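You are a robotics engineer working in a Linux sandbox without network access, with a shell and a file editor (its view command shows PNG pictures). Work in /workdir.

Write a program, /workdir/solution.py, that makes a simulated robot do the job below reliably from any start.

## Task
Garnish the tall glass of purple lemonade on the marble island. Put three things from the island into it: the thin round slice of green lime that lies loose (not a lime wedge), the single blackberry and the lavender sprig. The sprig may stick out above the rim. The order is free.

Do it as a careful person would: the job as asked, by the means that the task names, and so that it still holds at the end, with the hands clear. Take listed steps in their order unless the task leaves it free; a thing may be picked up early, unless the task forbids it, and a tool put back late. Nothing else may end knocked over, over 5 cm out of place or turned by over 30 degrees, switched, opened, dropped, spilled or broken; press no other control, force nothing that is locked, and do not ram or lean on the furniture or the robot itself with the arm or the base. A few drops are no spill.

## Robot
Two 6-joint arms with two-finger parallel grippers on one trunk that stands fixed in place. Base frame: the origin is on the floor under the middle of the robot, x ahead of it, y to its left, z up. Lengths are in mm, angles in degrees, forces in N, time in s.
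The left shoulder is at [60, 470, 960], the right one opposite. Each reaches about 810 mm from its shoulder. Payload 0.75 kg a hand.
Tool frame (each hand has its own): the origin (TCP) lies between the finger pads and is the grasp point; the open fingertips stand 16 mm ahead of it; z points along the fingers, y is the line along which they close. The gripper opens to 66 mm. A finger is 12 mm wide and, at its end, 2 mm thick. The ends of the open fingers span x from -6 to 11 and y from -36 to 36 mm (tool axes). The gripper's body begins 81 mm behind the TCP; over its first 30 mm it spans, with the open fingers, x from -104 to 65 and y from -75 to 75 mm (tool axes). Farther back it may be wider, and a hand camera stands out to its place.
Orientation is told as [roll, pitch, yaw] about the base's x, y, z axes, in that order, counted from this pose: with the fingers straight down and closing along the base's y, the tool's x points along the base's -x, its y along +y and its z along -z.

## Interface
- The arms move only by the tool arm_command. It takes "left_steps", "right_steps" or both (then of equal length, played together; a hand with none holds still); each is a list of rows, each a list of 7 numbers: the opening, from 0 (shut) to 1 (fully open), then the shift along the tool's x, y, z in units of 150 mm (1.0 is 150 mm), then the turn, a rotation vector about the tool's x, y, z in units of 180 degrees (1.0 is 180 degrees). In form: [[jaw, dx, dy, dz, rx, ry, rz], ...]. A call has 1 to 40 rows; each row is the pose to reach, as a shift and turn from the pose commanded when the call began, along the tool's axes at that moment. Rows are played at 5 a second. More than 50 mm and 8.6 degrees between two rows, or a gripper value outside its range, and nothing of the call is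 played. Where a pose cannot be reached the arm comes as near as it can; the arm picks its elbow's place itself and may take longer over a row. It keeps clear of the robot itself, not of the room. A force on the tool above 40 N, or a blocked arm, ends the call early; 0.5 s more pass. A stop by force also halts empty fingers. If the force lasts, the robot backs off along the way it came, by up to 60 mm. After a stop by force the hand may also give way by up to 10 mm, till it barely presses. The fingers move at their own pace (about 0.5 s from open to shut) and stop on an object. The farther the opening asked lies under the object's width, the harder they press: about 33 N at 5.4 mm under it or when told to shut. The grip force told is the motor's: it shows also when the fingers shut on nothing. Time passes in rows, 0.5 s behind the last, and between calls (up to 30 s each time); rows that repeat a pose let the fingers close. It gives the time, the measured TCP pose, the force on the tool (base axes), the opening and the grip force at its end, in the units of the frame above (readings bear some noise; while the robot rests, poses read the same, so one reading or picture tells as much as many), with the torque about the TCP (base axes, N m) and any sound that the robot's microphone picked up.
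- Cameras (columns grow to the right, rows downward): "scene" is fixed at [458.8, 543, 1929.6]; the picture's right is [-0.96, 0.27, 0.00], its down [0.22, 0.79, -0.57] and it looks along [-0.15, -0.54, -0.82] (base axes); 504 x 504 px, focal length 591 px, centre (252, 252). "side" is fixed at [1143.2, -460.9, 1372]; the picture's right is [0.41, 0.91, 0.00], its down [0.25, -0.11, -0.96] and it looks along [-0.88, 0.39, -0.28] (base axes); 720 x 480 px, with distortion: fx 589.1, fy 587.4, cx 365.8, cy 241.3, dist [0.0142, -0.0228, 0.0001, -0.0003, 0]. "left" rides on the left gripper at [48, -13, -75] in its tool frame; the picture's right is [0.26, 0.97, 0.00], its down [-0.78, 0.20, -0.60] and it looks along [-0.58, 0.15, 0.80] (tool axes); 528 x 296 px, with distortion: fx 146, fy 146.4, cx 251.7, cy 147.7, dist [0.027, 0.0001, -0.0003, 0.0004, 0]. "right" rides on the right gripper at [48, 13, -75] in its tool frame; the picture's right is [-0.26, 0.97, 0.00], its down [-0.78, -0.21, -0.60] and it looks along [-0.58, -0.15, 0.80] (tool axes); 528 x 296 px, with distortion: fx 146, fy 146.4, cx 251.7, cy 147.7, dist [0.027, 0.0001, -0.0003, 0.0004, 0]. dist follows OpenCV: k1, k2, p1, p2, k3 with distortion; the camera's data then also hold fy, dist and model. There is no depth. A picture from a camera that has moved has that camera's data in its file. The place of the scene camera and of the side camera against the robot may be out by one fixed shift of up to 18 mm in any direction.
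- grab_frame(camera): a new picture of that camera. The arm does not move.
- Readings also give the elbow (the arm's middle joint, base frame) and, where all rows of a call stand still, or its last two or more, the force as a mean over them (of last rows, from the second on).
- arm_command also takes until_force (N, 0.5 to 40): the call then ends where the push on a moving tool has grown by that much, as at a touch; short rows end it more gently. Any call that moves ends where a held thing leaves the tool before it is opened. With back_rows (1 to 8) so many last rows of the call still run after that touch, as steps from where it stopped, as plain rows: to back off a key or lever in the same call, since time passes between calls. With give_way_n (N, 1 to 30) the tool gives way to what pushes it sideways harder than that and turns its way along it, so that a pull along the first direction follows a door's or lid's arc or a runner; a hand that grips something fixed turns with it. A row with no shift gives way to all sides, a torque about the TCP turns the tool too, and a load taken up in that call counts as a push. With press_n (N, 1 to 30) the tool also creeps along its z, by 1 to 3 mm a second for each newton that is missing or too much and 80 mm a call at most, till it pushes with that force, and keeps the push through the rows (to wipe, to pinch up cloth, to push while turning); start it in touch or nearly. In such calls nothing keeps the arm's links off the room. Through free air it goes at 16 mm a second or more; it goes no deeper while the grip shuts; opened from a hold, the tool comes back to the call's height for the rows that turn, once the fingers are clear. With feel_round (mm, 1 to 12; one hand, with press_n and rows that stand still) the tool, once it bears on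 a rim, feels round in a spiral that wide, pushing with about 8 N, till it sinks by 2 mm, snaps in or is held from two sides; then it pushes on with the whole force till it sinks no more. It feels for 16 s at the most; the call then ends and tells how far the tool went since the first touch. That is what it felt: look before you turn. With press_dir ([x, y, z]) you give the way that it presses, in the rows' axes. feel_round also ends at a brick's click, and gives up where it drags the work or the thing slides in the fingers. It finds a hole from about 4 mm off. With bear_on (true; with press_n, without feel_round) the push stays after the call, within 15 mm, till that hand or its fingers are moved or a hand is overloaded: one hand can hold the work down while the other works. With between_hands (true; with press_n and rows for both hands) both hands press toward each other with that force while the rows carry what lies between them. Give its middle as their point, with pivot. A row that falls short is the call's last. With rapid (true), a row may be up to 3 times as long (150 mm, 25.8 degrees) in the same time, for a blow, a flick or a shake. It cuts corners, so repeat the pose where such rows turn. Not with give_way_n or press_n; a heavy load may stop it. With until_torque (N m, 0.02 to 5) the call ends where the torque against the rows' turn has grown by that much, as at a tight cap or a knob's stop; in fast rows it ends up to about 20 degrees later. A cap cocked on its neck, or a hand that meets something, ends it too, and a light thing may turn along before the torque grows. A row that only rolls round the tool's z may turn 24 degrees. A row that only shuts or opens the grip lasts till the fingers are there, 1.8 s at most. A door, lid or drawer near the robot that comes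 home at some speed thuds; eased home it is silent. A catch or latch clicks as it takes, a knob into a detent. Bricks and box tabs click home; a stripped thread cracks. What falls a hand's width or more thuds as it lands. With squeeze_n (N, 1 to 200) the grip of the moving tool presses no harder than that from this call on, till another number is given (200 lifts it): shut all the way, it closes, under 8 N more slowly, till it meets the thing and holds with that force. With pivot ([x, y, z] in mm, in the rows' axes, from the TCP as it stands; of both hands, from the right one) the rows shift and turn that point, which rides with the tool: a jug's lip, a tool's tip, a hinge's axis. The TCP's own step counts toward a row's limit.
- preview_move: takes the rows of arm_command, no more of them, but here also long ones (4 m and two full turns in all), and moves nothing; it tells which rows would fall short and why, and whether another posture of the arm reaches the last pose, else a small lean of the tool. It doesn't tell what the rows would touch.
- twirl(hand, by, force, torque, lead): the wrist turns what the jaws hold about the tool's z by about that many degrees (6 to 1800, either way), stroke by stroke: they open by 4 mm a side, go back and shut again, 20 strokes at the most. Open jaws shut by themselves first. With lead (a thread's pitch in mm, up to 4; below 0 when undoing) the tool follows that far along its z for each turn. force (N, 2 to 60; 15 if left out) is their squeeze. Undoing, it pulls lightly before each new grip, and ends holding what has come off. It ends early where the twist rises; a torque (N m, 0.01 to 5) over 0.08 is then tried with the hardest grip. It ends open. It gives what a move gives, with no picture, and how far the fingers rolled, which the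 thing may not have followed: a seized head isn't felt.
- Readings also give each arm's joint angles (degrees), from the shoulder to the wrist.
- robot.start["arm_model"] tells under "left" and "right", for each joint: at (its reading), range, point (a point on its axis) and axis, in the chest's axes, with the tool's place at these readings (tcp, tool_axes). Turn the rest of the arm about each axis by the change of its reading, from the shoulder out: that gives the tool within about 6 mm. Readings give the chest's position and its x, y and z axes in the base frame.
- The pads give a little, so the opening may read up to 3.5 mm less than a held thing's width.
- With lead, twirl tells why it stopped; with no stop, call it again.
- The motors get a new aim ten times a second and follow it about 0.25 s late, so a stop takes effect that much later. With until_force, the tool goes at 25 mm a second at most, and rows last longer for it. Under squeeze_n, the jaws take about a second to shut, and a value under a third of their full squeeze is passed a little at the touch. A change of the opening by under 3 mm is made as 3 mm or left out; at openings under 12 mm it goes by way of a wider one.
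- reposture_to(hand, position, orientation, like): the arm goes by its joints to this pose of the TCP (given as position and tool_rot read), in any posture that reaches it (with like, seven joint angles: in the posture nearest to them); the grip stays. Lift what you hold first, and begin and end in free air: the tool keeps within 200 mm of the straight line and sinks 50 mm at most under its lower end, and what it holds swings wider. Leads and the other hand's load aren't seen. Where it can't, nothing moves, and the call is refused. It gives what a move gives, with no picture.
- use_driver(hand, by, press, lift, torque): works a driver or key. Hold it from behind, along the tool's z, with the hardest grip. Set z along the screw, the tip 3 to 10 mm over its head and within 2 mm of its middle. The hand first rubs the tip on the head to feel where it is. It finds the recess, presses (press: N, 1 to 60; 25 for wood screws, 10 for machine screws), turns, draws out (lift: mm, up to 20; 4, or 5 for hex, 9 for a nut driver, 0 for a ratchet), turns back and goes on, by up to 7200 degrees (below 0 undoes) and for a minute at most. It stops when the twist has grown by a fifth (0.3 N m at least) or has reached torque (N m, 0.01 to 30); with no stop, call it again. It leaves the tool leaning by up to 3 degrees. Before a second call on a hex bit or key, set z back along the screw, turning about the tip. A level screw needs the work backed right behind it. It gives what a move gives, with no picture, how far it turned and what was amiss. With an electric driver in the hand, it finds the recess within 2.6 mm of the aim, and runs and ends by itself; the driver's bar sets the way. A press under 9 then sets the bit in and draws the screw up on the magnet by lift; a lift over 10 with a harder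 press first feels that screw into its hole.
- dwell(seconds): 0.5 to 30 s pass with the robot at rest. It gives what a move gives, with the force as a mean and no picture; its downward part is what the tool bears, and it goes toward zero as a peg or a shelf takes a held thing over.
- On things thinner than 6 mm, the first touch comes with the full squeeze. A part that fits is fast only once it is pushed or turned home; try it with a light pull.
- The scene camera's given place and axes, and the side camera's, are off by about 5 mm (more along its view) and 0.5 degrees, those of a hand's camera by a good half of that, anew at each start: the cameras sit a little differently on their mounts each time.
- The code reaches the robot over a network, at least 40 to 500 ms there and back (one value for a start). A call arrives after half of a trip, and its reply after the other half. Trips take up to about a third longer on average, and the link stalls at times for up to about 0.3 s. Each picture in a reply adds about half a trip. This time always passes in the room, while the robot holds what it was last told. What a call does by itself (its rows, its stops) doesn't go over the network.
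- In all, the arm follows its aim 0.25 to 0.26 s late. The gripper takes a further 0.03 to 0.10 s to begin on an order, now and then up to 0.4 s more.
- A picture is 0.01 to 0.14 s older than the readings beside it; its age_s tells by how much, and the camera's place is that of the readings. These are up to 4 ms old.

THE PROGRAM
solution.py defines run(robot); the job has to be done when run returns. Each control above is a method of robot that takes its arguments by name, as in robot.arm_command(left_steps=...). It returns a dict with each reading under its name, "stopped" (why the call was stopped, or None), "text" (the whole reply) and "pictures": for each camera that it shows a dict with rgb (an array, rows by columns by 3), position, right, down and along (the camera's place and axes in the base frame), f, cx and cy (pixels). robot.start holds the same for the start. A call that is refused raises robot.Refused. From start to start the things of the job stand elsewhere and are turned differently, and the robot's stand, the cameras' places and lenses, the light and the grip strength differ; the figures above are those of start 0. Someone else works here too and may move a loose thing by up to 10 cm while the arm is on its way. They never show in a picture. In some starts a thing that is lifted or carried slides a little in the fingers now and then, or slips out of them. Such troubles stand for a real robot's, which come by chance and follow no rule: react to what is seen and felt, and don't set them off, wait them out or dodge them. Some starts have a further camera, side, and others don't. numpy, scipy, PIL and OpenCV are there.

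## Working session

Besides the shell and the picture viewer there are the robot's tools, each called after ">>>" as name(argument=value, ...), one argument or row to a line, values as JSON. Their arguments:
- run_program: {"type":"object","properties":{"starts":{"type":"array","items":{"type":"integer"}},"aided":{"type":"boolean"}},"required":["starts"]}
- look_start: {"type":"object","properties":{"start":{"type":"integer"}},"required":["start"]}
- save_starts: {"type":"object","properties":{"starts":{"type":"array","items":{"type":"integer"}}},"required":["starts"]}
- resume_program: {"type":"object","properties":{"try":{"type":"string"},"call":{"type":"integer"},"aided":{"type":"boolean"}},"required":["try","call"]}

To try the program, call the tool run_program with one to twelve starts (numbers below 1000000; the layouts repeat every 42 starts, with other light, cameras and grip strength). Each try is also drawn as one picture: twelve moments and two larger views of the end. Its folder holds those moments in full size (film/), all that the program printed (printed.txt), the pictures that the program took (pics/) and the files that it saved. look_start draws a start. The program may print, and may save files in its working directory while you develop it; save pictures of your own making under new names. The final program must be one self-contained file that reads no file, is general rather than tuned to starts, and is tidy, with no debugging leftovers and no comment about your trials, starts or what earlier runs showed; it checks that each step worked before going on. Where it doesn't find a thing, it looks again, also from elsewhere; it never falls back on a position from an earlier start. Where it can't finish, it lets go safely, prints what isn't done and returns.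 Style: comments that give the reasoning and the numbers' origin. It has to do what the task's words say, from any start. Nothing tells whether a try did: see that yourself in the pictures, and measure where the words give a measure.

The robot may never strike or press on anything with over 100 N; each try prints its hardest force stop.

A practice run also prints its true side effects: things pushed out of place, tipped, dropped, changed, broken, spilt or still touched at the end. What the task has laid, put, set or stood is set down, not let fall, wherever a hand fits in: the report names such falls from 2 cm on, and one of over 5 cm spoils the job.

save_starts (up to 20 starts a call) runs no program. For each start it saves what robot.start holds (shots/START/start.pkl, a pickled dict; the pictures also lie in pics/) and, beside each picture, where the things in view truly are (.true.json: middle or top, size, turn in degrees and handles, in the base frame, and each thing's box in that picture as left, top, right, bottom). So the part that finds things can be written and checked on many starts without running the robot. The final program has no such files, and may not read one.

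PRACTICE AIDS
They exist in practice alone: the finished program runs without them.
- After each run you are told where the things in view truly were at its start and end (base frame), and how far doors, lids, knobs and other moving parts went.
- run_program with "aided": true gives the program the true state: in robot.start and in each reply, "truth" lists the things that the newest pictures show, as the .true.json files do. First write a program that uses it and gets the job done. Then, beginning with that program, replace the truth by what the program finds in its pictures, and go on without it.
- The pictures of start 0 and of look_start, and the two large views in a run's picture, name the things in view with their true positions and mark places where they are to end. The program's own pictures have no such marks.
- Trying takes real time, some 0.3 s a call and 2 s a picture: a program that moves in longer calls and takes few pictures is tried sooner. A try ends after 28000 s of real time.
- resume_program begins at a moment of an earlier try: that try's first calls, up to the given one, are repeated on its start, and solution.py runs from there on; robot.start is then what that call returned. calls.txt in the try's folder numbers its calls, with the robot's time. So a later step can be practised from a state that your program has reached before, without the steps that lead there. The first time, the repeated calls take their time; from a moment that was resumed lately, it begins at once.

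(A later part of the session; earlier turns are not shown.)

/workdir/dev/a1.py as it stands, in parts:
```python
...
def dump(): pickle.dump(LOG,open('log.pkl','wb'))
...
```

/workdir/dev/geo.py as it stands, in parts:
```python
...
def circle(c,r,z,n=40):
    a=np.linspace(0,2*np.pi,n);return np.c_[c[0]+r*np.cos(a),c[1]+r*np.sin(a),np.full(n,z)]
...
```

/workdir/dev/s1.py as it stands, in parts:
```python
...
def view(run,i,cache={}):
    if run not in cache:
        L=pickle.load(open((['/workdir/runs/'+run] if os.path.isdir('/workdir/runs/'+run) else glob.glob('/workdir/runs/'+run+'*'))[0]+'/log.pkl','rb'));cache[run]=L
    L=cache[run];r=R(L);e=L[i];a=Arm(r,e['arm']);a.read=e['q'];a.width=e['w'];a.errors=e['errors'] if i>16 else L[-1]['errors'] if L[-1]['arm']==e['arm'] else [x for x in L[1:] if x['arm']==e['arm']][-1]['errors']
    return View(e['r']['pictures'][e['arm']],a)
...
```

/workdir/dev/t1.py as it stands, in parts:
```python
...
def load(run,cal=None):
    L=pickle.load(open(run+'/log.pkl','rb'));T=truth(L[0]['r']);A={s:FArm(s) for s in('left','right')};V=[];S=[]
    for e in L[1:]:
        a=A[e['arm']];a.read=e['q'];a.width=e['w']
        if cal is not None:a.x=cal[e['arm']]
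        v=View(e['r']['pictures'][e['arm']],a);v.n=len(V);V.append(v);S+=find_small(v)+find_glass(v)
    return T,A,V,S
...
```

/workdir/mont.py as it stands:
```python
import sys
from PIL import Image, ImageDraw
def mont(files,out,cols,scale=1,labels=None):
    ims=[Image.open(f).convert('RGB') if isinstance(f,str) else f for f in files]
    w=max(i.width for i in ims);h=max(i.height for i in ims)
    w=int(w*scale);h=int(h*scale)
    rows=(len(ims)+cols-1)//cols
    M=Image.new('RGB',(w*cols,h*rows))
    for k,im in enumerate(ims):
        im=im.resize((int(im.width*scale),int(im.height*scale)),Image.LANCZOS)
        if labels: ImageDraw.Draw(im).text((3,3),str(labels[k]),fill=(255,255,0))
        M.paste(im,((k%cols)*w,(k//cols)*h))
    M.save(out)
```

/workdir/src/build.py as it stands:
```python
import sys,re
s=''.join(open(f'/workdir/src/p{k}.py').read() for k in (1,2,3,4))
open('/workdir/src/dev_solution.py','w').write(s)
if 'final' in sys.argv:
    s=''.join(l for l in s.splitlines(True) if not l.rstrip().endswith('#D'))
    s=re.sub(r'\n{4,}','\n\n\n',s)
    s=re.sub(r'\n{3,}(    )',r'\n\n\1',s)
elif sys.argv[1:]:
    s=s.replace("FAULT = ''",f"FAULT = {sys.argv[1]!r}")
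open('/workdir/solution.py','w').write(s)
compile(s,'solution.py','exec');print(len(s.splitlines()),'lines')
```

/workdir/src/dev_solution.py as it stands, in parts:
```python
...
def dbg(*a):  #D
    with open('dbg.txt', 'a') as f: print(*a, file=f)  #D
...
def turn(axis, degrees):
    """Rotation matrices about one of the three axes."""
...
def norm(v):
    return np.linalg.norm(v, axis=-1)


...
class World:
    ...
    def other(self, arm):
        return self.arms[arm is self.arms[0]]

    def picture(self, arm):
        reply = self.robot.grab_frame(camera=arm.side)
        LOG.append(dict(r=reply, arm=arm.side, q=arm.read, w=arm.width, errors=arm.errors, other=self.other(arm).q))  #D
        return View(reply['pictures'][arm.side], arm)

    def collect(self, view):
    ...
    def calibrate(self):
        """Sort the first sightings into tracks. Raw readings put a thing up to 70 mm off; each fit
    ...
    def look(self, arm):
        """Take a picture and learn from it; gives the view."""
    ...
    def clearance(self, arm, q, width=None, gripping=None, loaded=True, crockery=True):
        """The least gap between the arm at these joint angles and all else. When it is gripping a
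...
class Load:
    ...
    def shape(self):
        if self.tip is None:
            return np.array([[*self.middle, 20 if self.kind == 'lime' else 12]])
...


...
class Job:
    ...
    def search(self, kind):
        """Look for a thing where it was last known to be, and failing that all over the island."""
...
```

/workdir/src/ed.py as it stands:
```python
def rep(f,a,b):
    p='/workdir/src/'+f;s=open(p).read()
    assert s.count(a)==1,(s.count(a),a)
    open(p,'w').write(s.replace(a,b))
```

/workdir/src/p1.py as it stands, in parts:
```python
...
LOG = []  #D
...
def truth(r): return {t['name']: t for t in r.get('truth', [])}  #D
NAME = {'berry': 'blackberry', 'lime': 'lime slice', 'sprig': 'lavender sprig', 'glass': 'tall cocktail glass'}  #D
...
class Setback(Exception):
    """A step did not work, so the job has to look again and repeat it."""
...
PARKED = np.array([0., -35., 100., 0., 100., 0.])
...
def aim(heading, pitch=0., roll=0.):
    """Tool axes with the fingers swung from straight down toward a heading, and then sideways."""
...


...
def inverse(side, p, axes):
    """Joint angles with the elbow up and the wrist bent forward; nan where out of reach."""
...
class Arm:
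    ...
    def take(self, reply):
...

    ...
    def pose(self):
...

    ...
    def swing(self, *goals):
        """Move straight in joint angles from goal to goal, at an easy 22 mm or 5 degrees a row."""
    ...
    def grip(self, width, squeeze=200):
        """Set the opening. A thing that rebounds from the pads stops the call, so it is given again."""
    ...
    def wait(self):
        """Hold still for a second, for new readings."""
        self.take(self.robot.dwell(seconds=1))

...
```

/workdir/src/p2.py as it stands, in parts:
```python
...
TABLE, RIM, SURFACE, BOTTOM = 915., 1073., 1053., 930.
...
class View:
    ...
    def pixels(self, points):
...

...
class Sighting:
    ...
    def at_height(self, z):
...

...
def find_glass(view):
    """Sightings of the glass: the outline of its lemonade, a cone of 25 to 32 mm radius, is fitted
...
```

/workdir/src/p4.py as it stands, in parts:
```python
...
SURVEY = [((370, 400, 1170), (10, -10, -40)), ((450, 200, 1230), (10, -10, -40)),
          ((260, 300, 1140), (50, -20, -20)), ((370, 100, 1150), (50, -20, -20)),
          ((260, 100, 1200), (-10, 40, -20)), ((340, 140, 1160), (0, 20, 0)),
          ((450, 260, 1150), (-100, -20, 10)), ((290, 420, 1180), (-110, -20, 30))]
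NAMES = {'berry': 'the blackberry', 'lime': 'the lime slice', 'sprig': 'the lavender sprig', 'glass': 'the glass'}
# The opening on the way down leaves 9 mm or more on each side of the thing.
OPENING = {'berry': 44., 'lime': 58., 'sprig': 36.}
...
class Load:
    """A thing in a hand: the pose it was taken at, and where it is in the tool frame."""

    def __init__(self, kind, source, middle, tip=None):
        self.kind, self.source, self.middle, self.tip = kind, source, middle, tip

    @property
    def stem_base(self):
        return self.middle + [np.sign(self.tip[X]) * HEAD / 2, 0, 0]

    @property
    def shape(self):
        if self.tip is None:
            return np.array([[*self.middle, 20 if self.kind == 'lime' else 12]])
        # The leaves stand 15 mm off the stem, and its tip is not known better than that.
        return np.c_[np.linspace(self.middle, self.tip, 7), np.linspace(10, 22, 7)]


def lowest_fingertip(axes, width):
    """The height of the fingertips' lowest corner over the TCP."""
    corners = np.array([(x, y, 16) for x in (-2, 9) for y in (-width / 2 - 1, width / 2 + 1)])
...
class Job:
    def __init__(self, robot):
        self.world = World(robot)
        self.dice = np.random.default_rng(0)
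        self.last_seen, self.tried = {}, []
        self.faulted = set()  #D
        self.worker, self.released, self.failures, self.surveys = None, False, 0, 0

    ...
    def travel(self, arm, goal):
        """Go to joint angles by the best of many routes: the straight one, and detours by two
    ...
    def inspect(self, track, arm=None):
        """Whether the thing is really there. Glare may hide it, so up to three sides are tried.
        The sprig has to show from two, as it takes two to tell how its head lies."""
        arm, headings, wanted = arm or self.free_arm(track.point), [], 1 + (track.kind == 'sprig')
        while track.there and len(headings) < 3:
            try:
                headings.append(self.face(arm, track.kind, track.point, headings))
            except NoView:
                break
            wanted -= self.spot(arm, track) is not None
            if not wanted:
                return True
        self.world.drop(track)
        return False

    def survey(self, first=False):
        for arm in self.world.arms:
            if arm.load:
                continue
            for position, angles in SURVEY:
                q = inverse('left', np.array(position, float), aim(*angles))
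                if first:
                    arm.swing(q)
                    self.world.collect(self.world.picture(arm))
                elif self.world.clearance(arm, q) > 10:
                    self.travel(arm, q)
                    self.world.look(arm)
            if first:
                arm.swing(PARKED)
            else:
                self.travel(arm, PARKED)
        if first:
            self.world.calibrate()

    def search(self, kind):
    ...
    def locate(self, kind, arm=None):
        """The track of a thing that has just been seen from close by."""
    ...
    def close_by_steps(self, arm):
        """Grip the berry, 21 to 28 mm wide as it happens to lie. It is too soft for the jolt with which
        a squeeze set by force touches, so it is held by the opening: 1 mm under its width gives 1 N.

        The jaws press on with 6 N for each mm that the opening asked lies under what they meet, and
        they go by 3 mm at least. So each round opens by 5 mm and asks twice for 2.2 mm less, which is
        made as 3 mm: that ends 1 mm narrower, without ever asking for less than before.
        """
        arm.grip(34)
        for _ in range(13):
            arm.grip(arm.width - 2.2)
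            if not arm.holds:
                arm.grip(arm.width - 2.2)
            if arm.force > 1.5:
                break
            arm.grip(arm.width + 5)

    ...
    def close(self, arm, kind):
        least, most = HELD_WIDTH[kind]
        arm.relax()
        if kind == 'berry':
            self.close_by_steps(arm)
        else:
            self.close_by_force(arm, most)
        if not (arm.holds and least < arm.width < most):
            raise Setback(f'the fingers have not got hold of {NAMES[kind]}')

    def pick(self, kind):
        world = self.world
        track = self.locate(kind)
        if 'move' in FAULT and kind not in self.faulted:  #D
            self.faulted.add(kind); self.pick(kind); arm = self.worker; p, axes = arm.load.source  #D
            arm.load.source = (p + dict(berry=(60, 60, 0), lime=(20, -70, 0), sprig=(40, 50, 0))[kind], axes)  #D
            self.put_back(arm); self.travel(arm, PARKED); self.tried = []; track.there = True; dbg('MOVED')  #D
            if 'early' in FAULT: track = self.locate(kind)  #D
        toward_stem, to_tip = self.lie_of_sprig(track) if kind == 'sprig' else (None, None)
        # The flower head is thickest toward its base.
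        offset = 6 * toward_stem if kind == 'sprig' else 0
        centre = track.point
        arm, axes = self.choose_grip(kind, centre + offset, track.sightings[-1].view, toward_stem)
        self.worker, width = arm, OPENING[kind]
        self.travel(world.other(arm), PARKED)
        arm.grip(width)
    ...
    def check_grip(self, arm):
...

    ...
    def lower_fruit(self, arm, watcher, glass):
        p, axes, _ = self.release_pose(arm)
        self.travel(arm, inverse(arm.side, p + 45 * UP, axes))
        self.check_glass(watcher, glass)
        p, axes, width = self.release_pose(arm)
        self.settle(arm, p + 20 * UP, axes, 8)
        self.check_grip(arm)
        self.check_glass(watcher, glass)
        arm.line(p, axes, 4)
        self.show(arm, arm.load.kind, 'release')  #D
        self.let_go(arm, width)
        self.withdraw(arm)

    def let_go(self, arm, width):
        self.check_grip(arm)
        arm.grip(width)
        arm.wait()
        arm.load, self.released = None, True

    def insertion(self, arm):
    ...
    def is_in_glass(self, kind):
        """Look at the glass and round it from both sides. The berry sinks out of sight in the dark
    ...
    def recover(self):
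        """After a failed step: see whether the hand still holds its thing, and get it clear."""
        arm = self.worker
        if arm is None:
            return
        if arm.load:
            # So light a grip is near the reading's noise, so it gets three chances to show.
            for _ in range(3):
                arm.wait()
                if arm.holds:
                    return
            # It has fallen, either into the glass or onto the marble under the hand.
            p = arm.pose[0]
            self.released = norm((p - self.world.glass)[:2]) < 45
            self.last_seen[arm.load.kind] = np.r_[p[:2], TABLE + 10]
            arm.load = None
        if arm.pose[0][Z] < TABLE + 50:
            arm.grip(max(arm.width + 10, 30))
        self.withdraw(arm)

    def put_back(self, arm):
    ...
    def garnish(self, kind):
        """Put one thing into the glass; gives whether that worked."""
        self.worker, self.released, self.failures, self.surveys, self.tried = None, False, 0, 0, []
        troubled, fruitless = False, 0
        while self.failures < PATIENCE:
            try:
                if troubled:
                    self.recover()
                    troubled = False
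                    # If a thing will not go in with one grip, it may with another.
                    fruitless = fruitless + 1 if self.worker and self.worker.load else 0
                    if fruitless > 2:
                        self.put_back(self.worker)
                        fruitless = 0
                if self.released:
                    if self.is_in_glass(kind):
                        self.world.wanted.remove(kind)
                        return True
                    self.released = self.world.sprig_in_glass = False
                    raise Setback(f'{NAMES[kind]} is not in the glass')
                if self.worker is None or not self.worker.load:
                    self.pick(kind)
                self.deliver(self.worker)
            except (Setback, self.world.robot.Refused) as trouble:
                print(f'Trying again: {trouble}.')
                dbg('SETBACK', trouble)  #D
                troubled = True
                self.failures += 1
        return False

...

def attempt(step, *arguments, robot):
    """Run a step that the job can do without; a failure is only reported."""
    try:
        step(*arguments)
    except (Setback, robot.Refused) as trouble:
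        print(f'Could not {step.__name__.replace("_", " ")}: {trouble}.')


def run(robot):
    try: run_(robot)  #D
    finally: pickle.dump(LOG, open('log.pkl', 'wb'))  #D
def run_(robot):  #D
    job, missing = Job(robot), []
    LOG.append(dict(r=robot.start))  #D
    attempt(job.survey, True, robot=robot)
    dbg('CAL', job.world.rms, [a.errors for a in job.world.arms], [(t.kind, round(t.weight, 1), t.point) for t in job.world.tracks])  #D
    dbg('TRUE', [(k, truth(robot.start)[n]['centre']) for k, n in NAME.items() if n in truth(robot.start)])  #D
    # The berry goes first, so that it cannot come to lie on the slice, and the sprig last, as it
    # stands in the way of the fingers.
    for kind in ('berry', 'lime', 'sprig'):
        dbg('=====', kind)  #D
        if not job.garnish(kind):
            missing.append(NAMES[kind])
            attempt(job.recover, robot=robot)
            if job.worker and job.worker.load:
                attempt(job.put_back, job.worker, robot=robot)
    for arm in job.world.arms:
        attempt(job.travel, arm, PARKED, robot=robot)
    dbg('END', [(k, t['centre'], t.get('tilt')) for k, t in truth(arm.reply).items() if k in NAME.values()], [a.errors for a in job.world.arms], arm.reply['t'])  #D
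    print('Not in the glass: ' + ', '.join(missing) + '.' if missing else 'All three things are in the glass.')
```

```bash
cd /workdir; awk '/===== berry/,/===== lime/' runs/036_start84/dbg.txt | grep -v "route" | cut -c1-200 | tail -32; echo; awk '/===== lime/,0' runs/036_start115/dbg.txt | grep -v "route" | cut -c1-230 | grep -v "^   left to\|^   right to"
```

```text
   grip 22.6 -> 22.0 0.0 [469.9 248.8 933.7]
   grip 27.0 -> 27.0 0.0 [470.5 248.8 934.3]
   grip 24.8 -> 24.1 0.1 [470.6 249.  934.3]
   grip 21.9 -> 21.2 0.5 [470.8 249.3 934.3]
   grip 26.2 -> 25.9 0.0 [470.2 249.  934.2]
   grip 23.7 -> 23.0 0.0 [469.9 249.1 934.1]
   grip 20.8 -> 20.2 1.6 [470.4 249.2 934.2]
   left to [455.8 254.2 992.2] err [-0.7  1.4 -3.7] q [30.  9. 93. -3. 64. 11.] w 20.2 1.2 F [0.2, 0.2, -8.4] t 145.4
   right to [ 357.5 -127.7 1152.9] err [-3.1 -0.1 -0.1] q [49. -9. 94.  1. 51. -2.] w 65.9 0.1 F [-7.9, -11.0, -7.0] t 150.5
   pic 20 right [('lime', 0.64, [440.0, 67.0]), ('glass', 0.91, [445.0, -21.0])]
SETBACK the blackberry has slipped out
   right to [ 299.3  -47.7 1140.3] err [ 0.5  1.3 -4. ] q [ 77.   9.  77. -46.  75.  72.] w 65.9 0.0 F [-2.2, -16.5, -8.6] t 160.3
   pic 21 right [('glass', 1.0, [443.0, -21.0])]
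   release pitch 40.0 off 0.0 depth 7.0 room 6.7
   left to [ 443.5  -17.5 1129. ] err [ 1.9 -1.1 -4. ] q [52. 32. 38. -0. 70. -0.] w 20.2 0.6 F [-15.8, 20.6, -12.7] t 167.6
   pic 22 right [('glass', 1.0, [443.0, -21.0])]
   release pitch 40.0 off 0.0 depth 7.0 room 6.7
   left to [ 443.6  -17.2 1104. ] err [ 1.6 -1.5 -8.4] q [52. 30. 48. -0. 62.  0.] w 20.2 0.8 F [17.9, -22.9, 9.6] t 169.9
   left to [ 443.6  -17.2 1104. ] err [ 0.2 -0.7 -3. ] q [52. 29. 49. -0. 62. -0.] w 20.2 0.1 F [16.2, -22.2, 9.9] t 171.3
   left to [ 443.6  -17.2 1104. ] err [ 0.8  0.3 -2.7] q [52. 29. 49. -0. 62. -0.] w 20.2 0.8 F [5.2, -9.6, -0.9] t 172.5
   pic 23 right [('glass', 1.0, [443.0, -21.0])]
   left to [ 443.6  -17.2 1084. ] err [ 1.6  1.1 -2.5] q [52. 28. 54. -0. 58.  0.] w 20.2 1.5 F [16.7, -22.0, 8.3] t 175.2
   grip 28.2 -> 28.4 0.1 [ 444.5  -16.2 1081.4]
   left to [ 444.5  -16.2 1118. ] err [-0.8  2.1 -2. ] q [52. 30. 45.  0. 65.  0.] w 28.4 0.0 F [-14.8, 20.0, -13.3] t 180.4
   right to [ 341.1 -109.7 1152.9] err [ 2.6  0.8 -4.6] q [ 57.  -7.  92. -15.  53.  22.] w 65.9 0.1 F [8.3, 15.2, 7.7] t 183.4
   pic 24 right [('lime', 0.77, [441.0, 65.0]), ('lime', 0.28, [703.0, 43.0]), ('glass', 0.45, [446.0, -21.0])]
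   shows berry 0
   left to [ 358.2   84.7 1152.9] err [-1.   2.   5.5] q [53. -3. 86. -2. 51.  4.] w 28.4 0.0 F [10.4, -13.1, 7.9] t 186.8
   grip 66.0 -> 65.9 0.2 [ 357.1   86.8 1157.6]
   pic 25 left [('glass', 1.0, [446.0, -25.0])]
   shows berry 0
===== lime

===== lime
   pic 25 left [('lime', 0.86, [449.0, 268.0])]
   grip left score 23.8 room 68.5 z [ 22.4 -12.9 -96.6] x [-83.7  48.3 -25.9]
   grip 58.0 -> 57.8 0.0 [ 450.   270.  1061.3]
   pic 26 left [('lime', 0.26, [436.0, 268.0])]
   pic 27 left []
SETBACK the lime slice does not show between the fingers
   grip 67.8 -> 65.7 0.1 [445.2 269.9 951.9]
   pic 28 left [('lime', 0.85, [450.0, 269.0])]
   grip left score 23.0 room 61.2 z [ 24.3   8.9 -96.6] x [-90.8 -33.  -25.9]
   grip 58.0 -> 57.8 0.1 [ 430.4  251.8 1058.2]
   pic 29 left [('lime', 0.84, [450.0, 269.0])]
   pic 30 left [('lime', 0.83, [450.0, 269.0])]
   grip 0 -> 38.0 3.0 [451.7 269.4 933. ]
   grip 0 -> 38.0 3.3 [452.  269.2 933.1]
   pic 31 right [('glass', 0.89, [442.0, 79.0])]
   release pitch 25.0 off 0.0 depth 4.0 room 5.9
   pic 32 right [('glass', 0.9, [442.0, 78.0])]
   release pitch 25.0 off 0.0 depth 4.0 room 5.9
   pic 33 right [('glass', 0.87, [442.0, 78.0])]
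   grip 46.0 -> 46.0 0.0 [ 438.8   77.2 1086. ]
   pic 34 right [('glass', 1.0, [440.0, 75.0])]
   shows lime 165
   grip 66.0 -> 66.1 0.1 [ 319.3  147.1 1158.7]
   pic 35 left [('lime', 0.26, [671.0, 370.0]), ('glass', 0.67, [441.0, 76.0])]
   shows lime 273
===== sprig
   pic 36 left [('sprig', 0.75, [387.0, 18.0]), ('glass', 0.73, [438.0, 76.0])]
   pic 37 left [('sprig', 0.91, [388.0, 24.0]), ('glass', 0.38, [439.0, 74.0])]
   lie [383.5  21.2 927.4] [ 50.6 -82.8 -24.3] [511.5 -96.7 916.3] [([1.0, 11.0, 0.0, 0.0, 5.0], [0.0, 2.0, 0.0, 0.0, 13.0]), ([21.0, 20.0, 29.0, 51.0, 53.0], [16.0, 25.0, 10.0, 42.0, 43.0])]
   grip right score 7.7 room 27.1 z [  2.7  59.4 -80.4] x [ 30.3 -77.1 -56. ]
   grip 36.0 -> 36.1 0.0 [ 257.4 -470.2 1174.6]
   pic 38 right [('sprig', 0.98, [381.0, 32.0])]
   pic 39 right [('sprig', 0.96, [379.0, 39.0])]
   grip 20 -> 20.1 0.1 [383.1  17.8 942.1]
   grip 0 -> 11.4 4.2 [382.1  16.  937.5]
   grip 0 -> 11.0 3.5 [382.4  16.3 937.2]
   grip 0 -> 11.0 2.8 [382.4  16.3 937.2]
   pic 40 left [('sprig', 0.96, [401.0, -57.0]), ('glass', 0.39, [441.0, 72.0])]
   pic 41 left [('glass', 0.59, [436.0, 75.0])]
   insertion lean 0.0 off 35.0 depth 100.0 room 13.1 [ 40.9  36.1  44.6 110.5  48.8 -56.4] [ 40.9  39.   68.5 127.   62.  -85. ]
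   pic 42 left [('glass', 0.43, [441.0, 72.0])]
   pic 44 left [('glass', 0.69, [444.0, 78.0])]
   tip [131.8 -92.8 -43.8] -> [137.7 -43.1 -71.6] [72.  0. 60. 88.] [np.float64(-50.0), np.float64(10.0)]
   insertion lean -12.0 off -35.0 depth 112.0 room -88.6 [  65.9   46.4   28.7 -110.1   41.1  107.8] [  66.6   39.5   72.3 -135.1   62.4  146.8]
SETBACK the hand has no room beside the glass
   pic 46 left [('glass', 0.42, [441.0, 72.0])]
   pic 47 left [('glass', 0.68, [435.0, 72.0])]
   insertion lean -12.0 off -35.0 depth 112.0 room 3.8 [  66.    46.4   28.8 -110.1   41.1  107.9] [  66.7   39.5   72.4 -135.1   62.5  146.8]
SETBACK the hand has no room beside the glass
   pic 48 left [('glass', 0.77, [438.0, 75.0])]
   insertion lean -12.0 off -35.0 depth 112.0 room 3.8 [  66.    46.4   28.8 -110.1   41.1  107.9] [  66.7   39.5   72.4 -135.1   62.5  146.8]
SETBACK the hand has no room beside the glass
   grip 36.0 -> 36.1 0.1 [382.7  18.2 941.6]
   grip 66.0 -> 66.1 0.1 [ 327.7  -58.  1044.2]
   pic 49 right [('sprig', 0.97, [387.0, 20.0])]
   pic 50 left [('sprig', 0.98, [387.0, 17.0]), ('glass', 0.35, [439.0, 74.0])]
   pic 51 left [('sprig', 0.81, [387.0, 14.0])]
   lie [384.7  17.2 926.7] [ 28.6 -91.2 -29.3] [ 474.6 -131.8  916.3] [([6.0, 20.0, 14.0], [5.0, 25.0, 28.0]), ([1.0, 0.0, 13.0], [0.0, 0.0, 21.0])]
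   grip right score 5.2 room 23.2 z [ 30.   46.7 -83.2] x [-11.5  88.3  45.5]
   grip 36.0 -> 36.1 0.1 [ 253.3 -468.5 1177.9]
   pic 52 right [('sprig', 1.0, [386.0, 17.0])]
   pic 53 right [('sprig', 0.99, [386.0, 17.0])]
   grip 20 -> 20.1 0.0 [381.8   2.1 937.3]
   grip 0 -> 10.6 4.2 [382.6   3.  934.4]
   grip 0 -> 10.6 3.5 [382.4   2.4 934. ]
   pic 54 left [('sprig', 0.85, [363.0, -91.0]), ('glass', 0.86, [439.0, 78.0])]
   insertion lean 0.0 off 30.0 depth 100.0 room 21.7 [ 42.   30.8  48.7  97.5  42.3 127.9] [ 42.   32.8  74.2 122.1  52.   92.4]
   pic 55 left [('glass', 0.36, [440.0, 75.0])]
   pic 57 left [('glass', 0.61, [440.0, 78.0])]
   tip [-137.3   88.2  -20.1] -> [-147.1   43.   -46.7] [79.  0. 81. 87.] [np.float64(-50.0), np.float64(10.0)]
   insertion lean 0.0 off 40.0 depth 112.0 room 9.3 [ 40.6  38.6  43.  113.3  54.3 101.4] [ 40.6  42.8  66.7 126.8  68.6  73.9]
   pic 59 left [('glass', 0.6, [440.0, 77.0])]
   grip 36.0 -> 35.7 0.0 [ 449.3   56.6 1113.9]
   pic 62 left [('glass', 0.51, [439.0, 76.0])]
   shows sprig 97
   grip 66.0 -> 65.7 0.0 [ 341.8  -42.4 1145.1]
   pic 63 right [('glass', 0.33, [442.0, 78.0])]
   shows sprig 4
   pic 64 right [('glass', 0.81, [443.0, 89.0])]
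   pic 65 right []
   pic 66 right []
END [] [array([ 0.3,  0.3, -0.2, -0.3,  0.8,  3.4,  2.1, -1.5, -3.5, -0. ,  0. ,  0. ]), array([ 0.6,  0.4, -0.3, -2.1,  2. , -1.7,  3.6,  0.2,  2.5, -0.3,  0. , -0. ])] 486.3
```

```bash
cd /workdir; grep CAL runs/036_start115/dbg.txt | cut -c1-420; cat > dev/gl.py <<'E'
from s1 import *
run=sys.argv[1];G=np.array(eval(sys.argv[2]),float);ims=[];lab=[]
for i in map(int,sys.argv[3:]):
    v=view(run,i);im=cv2.resize(v.rgb,None,fx=3,fy=3,interpolation=cv2.INTER_CUBIC)
    S_=find_glass(v)
    for c,col in [(G,(0,255,0))]+[(s.at_height(1020)[:2],(255,0,0)) for s in S_[:1]]:
        for z,r in ((930,25),(1053,32),(1073,40),(915,33)):
            P=np.r_[c,z]+r*turn(Z,np.arange(0,360,15))[...,X]
            for u in (v.pixels(P)+.5)*3-.5: cv2.circle(im,tuple(u.astype(int).tolist()),1,col,-1)
    u=(v.pixels(np.r_[G,995])*3).astype(int);x0,y0=np.clip(u-210,0,[im.shape[1]-420,im.shape[0]-420])
    ims.append(Image.fromarray(im[y0:y0+420,x0:x0+420]));lab.append(f'{i} {[round(float(s.quality),2) for s in S_]}')
mont(ims,'/workdir/m1.png',3,1,lab)
E
cd dev; python3 gl.py 036_start115 446,78 31 34 36 40 41 48
```

```text
CAL 0.4488103096288359 [array([-0.1,  0.2, -0.2, -0.2,  0.8,  3.4,  1.2, -1.2, -2.5,  0. ,  0. , -0. ]), array([ 0.4,  0.1, -0.3, -2.1,  1.6, -2. ,  1.9, -0.8,  0.9, -0. , -0.1, -0.1])] [('glass', np.float64(9.9), array([ 442.6,   78.2, 1021.9])), ('sprig', np.float64(8.9), array([386. ,  22.8, 928.3])), ('berry', np.float64(4.8), array([473.1, 380.8, 925.2])), ('lime', np.float64(4.2), array([449.6, 269.6, 920.4])),
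```

View /workdir/m1.png

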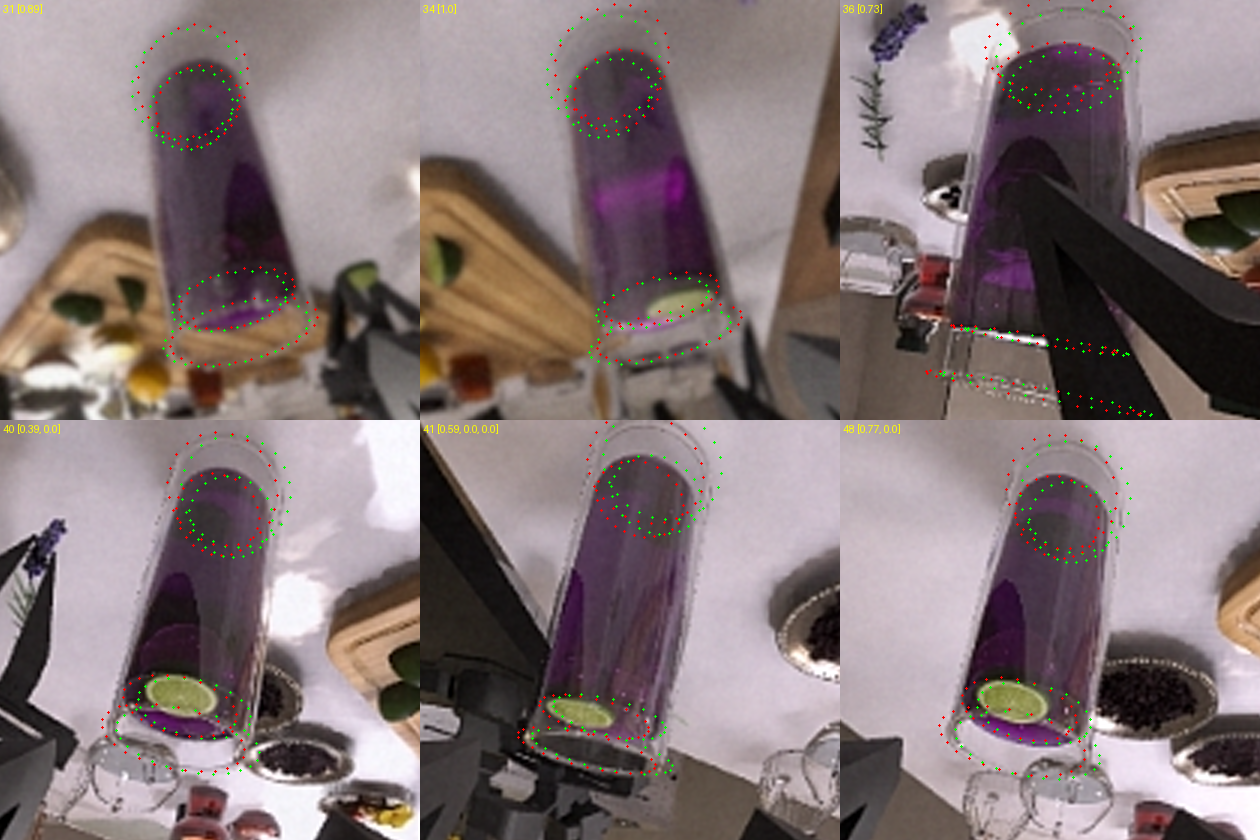

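```bash
cd /workdir; cat > dev/mv2.py <<'E'
import re,sys,glob,numpy as np
for run in sorted(sum((glob.glob('/workdir/runs/'+p+'*') for p in sys.argv[1:]),[])):
    D=open(run+'/dbg.txt').read();cal=[l for l in D.splitlines() if l.startswith('CAL')][0];o=[]
    for k in ('berry','lime','sprig'):
        c=np.array(eval(re.search(r"\('%s', np.float64\([\d.]+\), array\(\[([^\]]*)\]"%k,cal).group(1)))
        sec=D.split('===== '+k)[1].split('=====')[0]
        g=re.findall(r"grip (?:0|34|29) -> [\d.]+ [\d.]+ \[([^\]]*)\]",sec)
        p=np.array(g[0].split(),float) if g else c*np.nan
        o.append(f"{k} {np.linalg.norm((p-c)[:2]):.0f}")
    print(run[-13:],*o,'| stops',len(re.findall('STOP',D)),[s[:60] for s in re.findall(r'STOP stopped in row \d+ \(\w+ hand\): (.*)',D)])
E
python3 dev/mv2.py 035 036
```

```text
s/035_start42 berry 1 lime 6 sprig 350 | stops 1 ['the held thing left the tool; the commanded pose is now the ']
s/035_start45 berry 1 lime 6 sprig 6 | stops 0 []
s/035_start47 berry 0 lime 4 sprig 12 | stops 0 []
s/035_start49 berry 4 lime 2 sprig 6 | stops 0 []
s/035_start52 berry 3 lime 4 sprig 11 | stops 1 ['the held thing left the tool; the commanded pose is now the ']
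s/035_start64 berry 13 lime 10 sprig 14 | stops 0 []
s/035_start67 berry 7 lime 4 sprig 3 | stops 2 ['the held thing left the tool; the commanded pose is now the ', 'the held thing left the tool; the commanded pose is now the ']
s/035_start73 berry 2 lime 10 sprig nan | stops 2 ['the held thing left the tool; the commanded pose is now the ', 'the held thing left the tool; the commanded pose is now the ']
/036_start115 berry 2 lime 2 sprig 8 | stops 0 []
s/036_start66 berry 0 lime 4 sprig 4 | stops 0 []
s/036_start68 berry 2 lime 1 sprig 10 | stops 1 ['the held thing left the tool; the commanded pose is now the ']
s/036_start69 berry 1 lime 6 sprig 6 | stops 1 ['the held thing left the tool; the commanded pose is now the ']
s/036_start70 berry 2 lime 1 sprig 11 | stops 0 []
s/036_start71 berry 2 lime 1 sprig 9 | stops 1 ['the held thing left the tool; the commanded pose is now the ']
s/036_start72 berry 1 lime 3 sprig 13 | stops 0 []
s/036_start74 berry 2 lime 6 sprig 13 | stops 1 ['the held thing left the tool; the commanded pose is now the ']
s/036_start75 berry 1 lime 3 sprig 3 | stops 1 ['the held thing left the tool; the commanded pose is now the ']
s/036_start84 berry 1 lime 7 sprig 4 | stops 0 []
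```

```bash
cd /workdir/src; cp -r ../src ../src_bak_036 2>/dev/null; python3 - <<'E'
from ed import rep
rep('p1.py','''    @property
    def holds(self):
        """Empty fingers read 0.3 N at most, unless they are shut on each other."""
        return self.force > .5 and self.width > 1.5
''','''    @property
    def touches(self):
        """Empty fingers read 0.3 N at most, unless they are shut on each other."""
        return self.force > .5 and self.width > 1.5

    def holds(self):
        """Whether the hand holds something now. A light grip is near the reading's noise, so it
        gets five chances to show."""
        for _ in range(5):
            self.wait()
            if self.touches:
                return True
        return False
''')
rep('p1.py','''        """Hold still for a second, for new readings."""
        self.take(self.robot.dwell(seconds=1))''','''        """Hold still for a moment, for new readings."""
        self.take(self.robot.dwell(seconds=.5))''')
rep('p4.py','''            if not arm.holds:
                arm.grip(arm.width - 2.2)''','''            if not arm.touches:
                arm.grip(arm.width - 2.2)''')
rep('p4.py',"if not (arm.holds and least < arm.width < most):","if not (arm.holds() and least < arm.width < most):")
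rep('p4.py','''        if not arm.holds:
            raise Setback(f'{NAMES[arm.load.kind]} has slipped out')''','''        if not arm.holds():
            raise Setback(f'{NAMES[arm.load.kind]} has slipped out')''')
rep('p4.py','''        arm.wait()
        self.check_grip(arm)
        (self.lower''','''        self.check_grip(arm)
        (self.lower''')
rep('p4.py','''            # So light a grip is near the reading's noise, so it gets three chances to show.
            for _ in range(3):
                arm.wait()
                if arm.holds:
                    return
''','''            if arm.holds():
                return
''')
rep('p4.py','''    def survey(self, first=False):
        for arm in self.world.arms:
            if arm.load:
                continue
            for position, angles in SURVEY:
                q = inverse('left', np.array(position, float), aim(*angles))
                if first:
                    arm.swing(q)
                    self.world.collect(self.world.picture(arm))
                elif self.world.clearance(arm, q) > 10:
                    self.travel(arm, q)
                    self.world.look(arm)
            if first:
                arm.swing(PARKED)
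            else:
                self.travel(arm, PARKED)
        if first:
            self.world.calibrate()
''','''    def survey(self):
        """The first look round. No place is known yet, so the hands go straight from pose to pose."""
        for arm in self.world.arms:
            for q in SURVEY_POSTURES:
                arm.swing(q)
                self.world.collect(self.world.picture(arm))
            arm.swing(PARKED)

    def survey_again(self):
        """The same round with the empty hands, now by routes that keep clear of what is known."""
        empty = [arm for arm in self.world.arms if not arm.load]
        for arm in empty:
            self.travel(arm, PARKED)
        for arm in empty:
            for q in SURVEY_POSTURES:
                if self.world.clearance(arm, q) > 10:
                    self.travel(arm, q)
                    self.world.look(arm)
            self.travel(arm, PARKED)
''')
rep('p4.py','''            for arm in self.world.arms:
                if not arm.load:
                    self.travel(arm, PARKED)
            self.survey()
''','''            self.survey_again()
''')
rep('p4.py','''NAMES = {''','''SURVEY_POSTURES = [inverse('left', np.array(position, float), aim(*angles)) for position, angles in SURVEY]
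NAMES = {''')
rep('p4.py','''        world = self.world
        track = self.locate(kind)
''','''        world = self.world
        if world.glass is None:
            self.locate('glass')
        track = self.locate(kind)
        # It lies on the marble, so it is not in the glass, even if it was let go there.
        self.released = world.sprig_in_glass = False
''')
rep('p4.py','''                if self.released:
                    if self.is_in_glass(kind):
                        self.world.wanted.remove(kind)
                        return True
                    self.released = self.world.sprig_in_glass = False
                    raise Setback(f'{NAMES[kind]} is not in the glass')
''','''                if self.released and self.is_in_glass(kind):
                    self.world.wanted.remove(kind)
                    return True
''')
s=open('p4.py').read()
i=s.index('def attempt(step')
s=s[:i]+'''def run(robot):
    try: run_(robot)  #D
    finally: pickle.dump(LOG, open('log.pkl', 'wb'))  #D
def run_(robot):  #D
    job = Job(robot)
    LOG.append(dict(r=robot.start))  #D
    job.attempt(job.survey)
    job.world.calibrate()
    dbg('CAL', job.world.rms, [a.errors for a in job.world.arms], [(t.kind, round(t.weight, 1), t.point) for t in job.world.tracks])  #D
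    dbg('TRUE', [(k, truth(robot.start)[n]['centre']) for k, n in NAME.items() if n in truth(robot.start)])  #D
    for kind in ORDER:
        dbg('=====', kind)  #D
        # The other things are still put in, provided that both hands are free for it.
        if not job.garnish(kind) and not any(job.attempt(job.give_up) for _ in range(3)):
            break
    for arm in job.world.arms:
        job.attempt(job.travel, arm, PARKED)
    dbg('END', [(k, t['centre'], t.get('tilt')) for k, t in truth(arm.reply).items() if k in NAME.values()], [a.errors for a in job.world.arms], arm.reply['t'])  #D
    missing = [NAMES[kind] for kind in ORDER if kind in job.world.wanted]
    print(f'Not in the glass: {", ".join(missing)}.' if missing else 'All three things are in the glass.')
'''
open('p4.py','w').write(s)
rep('p4.py','''        return False

    def show(self''','''        return False

    def give_up(self):
        """Lay down what the hand still holds, and get it clear."""
        self.recover()
        if self.worker and self.worker.load:
            self.put_back(self.worker)

    def attempt(self, step, *arguments):
        """Whether a step worked; a failure is only reported."""
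        try:
            step(*arguments)
        except self.troubles as trouble:
            print(f'A step has failed: {trouble}.')
            return False
        return True

    def show(self''')
rep('p4.py',"except (Setback, self.world.robot.Refused) as trouble:","except self.troubles as trouble:")
rep('p4.py','''        self.dice = np.random.default_rng(0)
''','''        self.troubles = Setback, robot.Refused
        self.dice = np.random.default_rng(0)
''')
rep('p4.py','''# The opening on the way down''','''# The berry goes first, so that it cannot come to lie on the slice, and the sprig last, as it stands
# in the way of the fingers.
ORDER = 'berry', 'lime', 'sprig'
# The opening on the way down''')
E
python3 build.py; grep -n "holds\|touches" p*.py; sed -n '/def garnish/,/def give_up/p' p4.py
```

```text
1434 lines
p1.py:158:    def touches(self):
p1.py:162:    def holds(self):
p1.py:163:        """Whether the hand holds something now. A light grip is near the reading's noise, so it
p1.py:167:            if self.touches:
p2.py:65:        """What an image of this view holds at a two-dimensional array of points."""
p2.py:256:    against both red and blue, which holds neither for wood and brass nor for anything broad."""
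p4.py:133:            # From this flat and this far, the picture holds the glass's foot and a sprig above its rim.
p4.py:302:        a squeeze set by force touches, so it is held by the opening: 1 mm under its width gives 1 N.
p4.py:311:            if not arm.touches:
p4.py:336:        if not (arm.holds() and least < arm.width < most):
p4.py:389:        if not arm.holds():
p4.py:552:        """After a failed step: see whether the hand still holds its thing, and get it clear."""
p4.py:557:            if arm.holds():
p4.py:605:        """Lay down what the hand still holds, and get it clear."""
    def garnish(self, kind):
        """Put one thing into the glass; gives whether that worked."""
        self.worker, self.released, self.failures, self.surveys, self.tried = None, False, 0, 0, []
        troubled, fruitless = False, 0
        while self.failures < PATIENCE:
            try:
                if troubled:
                    self.recover()
                    troubled = False
                    # If a thing will not go in with one grip, it may with another.
                    fruitless = fruitless + 1 if self.worker and self.worker.load else 0
                    if fruitless > 2:
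                        self.put_back(self.worker)
                        fruitless = 0
                if self.released and self.is_in_glass(kind):
                    self.world.wanted.remove(kind)
                    return True
                if self.worker is None or not self.worker.load:
                    self.pick(kind)
                self.deliver(self.worker)
            except self.troubles as trouble:
                print(f'Trying again: {trouble}.')
                dbg('SETBACK', trouble)  #D
                troubled = True
                self.failures += 1
        return False

    def give_up(self):
```

```bash
cd /workdir/src; python3 - <<'E'
from ed import rep
rep('p4.py','''                if self.released and self.is_in_glass(kind):
                    self.world.wanted.remove(kind)
                    return True
''','''                if self.released:
                    if self.is_in_glass(kind):
                        self.world.wanted.remove(kind)
                        return True
                    print(f'Trying again: {NAMES[kind]} is not seen to be in the glass.')
                    self.failures += 1
''')
rep('p4.py','''            self.last_seen[arm.load.kind] = np.r_[p[:2], TABLE + 10]
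''','''            self.world.sprig_in_glass = self.released and arm.load.kind == 'sprig'
            self.last_seen[arm.load.kind] = np.r_[p[:2], TABLE + 10]
''')
E
python3 build.py drop
```

```text
1438 lines
```

>>> run_program(
  starts=[21,76,77],
  aided=true,
)

```text
start 21: the program ran to its end; ended at 641 s after 326 calls; force stops 0; side effects: none; picture: runs/037_start21/film.png
truly, at the start (base frame, mm): lime slice middle [502.0, 114.0, 919.0], turned -123.0 degrees; tall cocktail glass middle [496.0, 28.0, 994.0], turned 90.0 degrees; blackberry middle [420.0, 118.0, 927.0], turned 119.0 degrees; lavender sprig middle [509.0, -170.0, 927.0], turned 109.0 degrees; large shaker tin middle [415.0, 488.0, 1003.0], turned 90.0 degrees; small glass jug middle [488.0, 604.0, 948.0], turned 90.0 degrees; copper teapot handle middle [693.0, -448.0, 1091.0], turned to -0.0 degrees (shut -124.0, open 124.0); small shaker tin middle [646.0, 563.0, 977.0], turned 90.0 degrees; small glass lid middle [693.0, -448.0, 1046.0], turned 90.0 degrees; ribbed glass teapot middle [683.0, -432.0, 975.0], turned 123.0 degrees; sugar syrup cup middle [691.0, 406.0, 965.0], turned 90.0 degrees
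truly, at the end (base frame, mm): lime slice middle [499.0, 40.0, 1041.0], turned 157.0 degrees; tall cocktail glass middle [496.0, 28.0, 994.0], turned 90.0 degrees; blackberry middle [513.0, 21.0, 938.0], turned 146.0 degrees; lavender sprig middle [514.0, 15.0, 1033.0], turned 172.0 degrees; large shaker tin middle [415.0, 488.0, 1003.0], turned 90.0 degrees; copper teapot handle middle [693.0, -448.0, 1091.0], turned to -0.0 degrees (shut -124.0, open 124.0)
truly, parts that move: copper teapot handle turns from -124 (shut) to 124 (open) degrees: -0 at the start, -0 to -0 on the way, -0 at the end; island linen drawer slides from 0 (shut) to 400 (open) mm: 0 at the start, 0 to 0 on the way, 0 at the end
Trying again: the blackberry has slipped out.
Trying again: the lime slice has slipped out.
Trying again: the lavender sprig has slipped out.
All three things are in the glass.

start 76: the program ran to its end; ended at 567 s after 330 calls; force stops 0; side effects: none; picture: runs/037_start76/film.png
truly, at the start (base frame, mm): lime slice middle [364.0, 162.0, 919.0], turned 42.0 degrees; tall cocktail glass middle [446.0, -22.0, 994.0], turned 90.0 degrees; blackberry middle [369.0, 278.0, 927.0], turned 108.0 degrees; lavender sprig middle [400.0, -382.0, 927.0], turned -79.0 degrees; large shaker tin middle [365.0, 438.0, 1003.0], turned 90.0 degrees; small glass jug middle [438.0, 554.0, 948.0], turned 90.0 degrees; copper teapot handle middle [643.0, -498.0, 1091.0], turned to -0.0 degrees (shut -124.0, open 124.0); small shaker tin middle [596.0, 513.0, 977.0], turned 90.0 degrees; small glass lid middle [643.0, -498.0, 1046.0], turned 90.0 degrees; ribbed glass teapot middle [633.0, -482.0, 975.0], turned 123.0 degrees; black napkin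 middle [578.0, 626.0, 917.0], its own corners [[671.0, 560.0, 916.0], [672.0, 566.0, 917.0], [664.0, 564.0, 918.0], [664.0, 566.0, 919.0]], 26% lying open; long bar spoon middle [607.0, 673.0, 921.0], turned -175.0 degrees; wide glass lid middle [609.0, 616.0, 935.0], turned 90.0 degrees; sugar syrup cup middle [641.0, 356.0, 965.0], turned 90.0 degrees; vodka bottle middle [480.0, 843.0, 1067.0], turned 82.0 degrees; round glass teapot middle [682.0, -345.0, 961.0], turned 118.0 degrees
truly, at the end (base frame, mm): lime slice middle [465.0, -22.0, 1042.0], turned 21.0 degrees; tall cocktail glass middle [446.0, -22.0, 994.0], turned 90.0 degrees; blackberry middle [446.0, -39.0, 939.0], turned -87.0 degrees; lavender sprig middle [446.0, -35.0, 1033.0], turned 55.0 degrees; large shaker tin middle [365.0, 438.0, 1003.0], turned 90.0 degrees; small glass jug middle [438.0, 554.0, 948.0], turned 90.0 degrees; copper teapot handle middle [643.0, -498.0, 1091.0], turned to -0.0 degrees (shut -124.0, open 124.0); small shaker tin middle [596.0, 513.0, 977.0], turned 90.0 degrees; small glass lid middle [643.0, -498.0, 1046.0], turned 90.0 degrees; ribbed glass teapot middle [633.0, -482.0, 975.0], turned 123.0 degrees
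truly, parts that move: copper teapot handle turns from -124 (shut) to 124 (open) degrees: -0 at the start, -0 to -0 on the way, -0 at the end; island linen drawer slides from 0 (shut) to 400 (open) mm: 0 at the start, 0 to 0 on the way, 0 at the end
Trying again: the blackberry has slipped out.
Trying again: the lime slice has slipped out.
Trying again: the lavender sprig has slipped out.
All three things are in the glass.

start 77: the program ran to its end; ended at 591 s after 322 calls; force stops 0; side effects: none; picture: runs/037_start77/film.png
truly, at the start (base frame, mm): lime slice middle [365.0, 176.0, 919.0], turned 49.0 degrees; tall cocktail glass middle [446.0, 78.0, 994.0], turned 90.0 degrees; blackberry middle [428.0, 235.0, 927.0], turned -73.0 degrees; lavender sprig middle [473.0, -135.0, 927.0], turned 135.0 degrees; large shaker tin middle [365.0, 538.0, 1003.0], turned 90.0 degrees; small glass jug middle [438.0, 654.0, 948.0], turned 90.0 degrees; copper teapot handle middle [643.0, -398.0, 1091.0], turned to -0.0 degrees (shut -124.0, open 124.0); small glass lid middle [643.0, -398.0, 1046.0], turned 90.0 degrees; small shaker tin middle [596.0, 613.0, 977.0], turned 90.0 degrees; sugar syrup cup middle [641.0, 456.0, 965.0], turned 90.0 degrees; ribbed glass teapot middle [633.0, -382.0, 975.0], turned 123.0 degrees; ice cube middle [427.0, 88.0, 1041.0], turned -120.0 degrees; ice cube middle [458.0, 83.0, 1038.0], turned 27.0 degrees; black napkin middle [578.0, 726.0, 917.0], its own corners [[671.0, 660.0, 916.0], [672.0, 666.0, 917.0], [664.0, 664.0, 918.0], [664.0, 666.0, 919.0]], 26% lying open
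truly, at the end (base frame, mm): lime slice middle [459.0, 76.0, 1040.0], turned 2.0 degrees; tall cocktail glass middle [446.0, 78.0, 994.0], turned 90.0 degrees; blackberry middle [465.0, 72.0, 938.0], turned -36.0 degrees; lavender sprig middle [460.0, 75.0, 1034.0], turned 178.0 degrees; large shaker tin middle [365.0, 538.0, 1003.0], turned 90.0 degrees; small glass jug middle [438.0, 654.0, 948.0], turned 90.0 degrees; copper teapot handle middle [643.0, -398.0, 1091.0], turned to -0.0 degrees (shut -124.0, open 124.0); small shaker tin middle [596.0, 613.0, 977.0], turned 90.0 degrees; small glass lid middle [643.0, -398.0, 1046.0], turned 90.0 degrees; sugar syrup cup middle [641.0, 456.0, 965.0], turned 90.0 degrees; ice cube middle [427.0, 89.0, 1045.0], turned -120.0 degrees; ribbed glass teapot middle [633.0, -382.0, 975.0], turned 123.0 degrees
truly, parts that move: copper teapot handle turns from -124 (shut) to 124 (open) degrees: -0 at the start, -0 to -0 on the way, -0 at the end; island linen drawer slides from 0 (shut) to 400 (open) mm: 0 at the start, 0 to 0 on the way, 0 at the end
Trying again: the blackberry has slipped out.
Trying again: the lime slice has slipped out.
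Trying again: the lavender sprig has slipped out.
All three things are in the glass.
```

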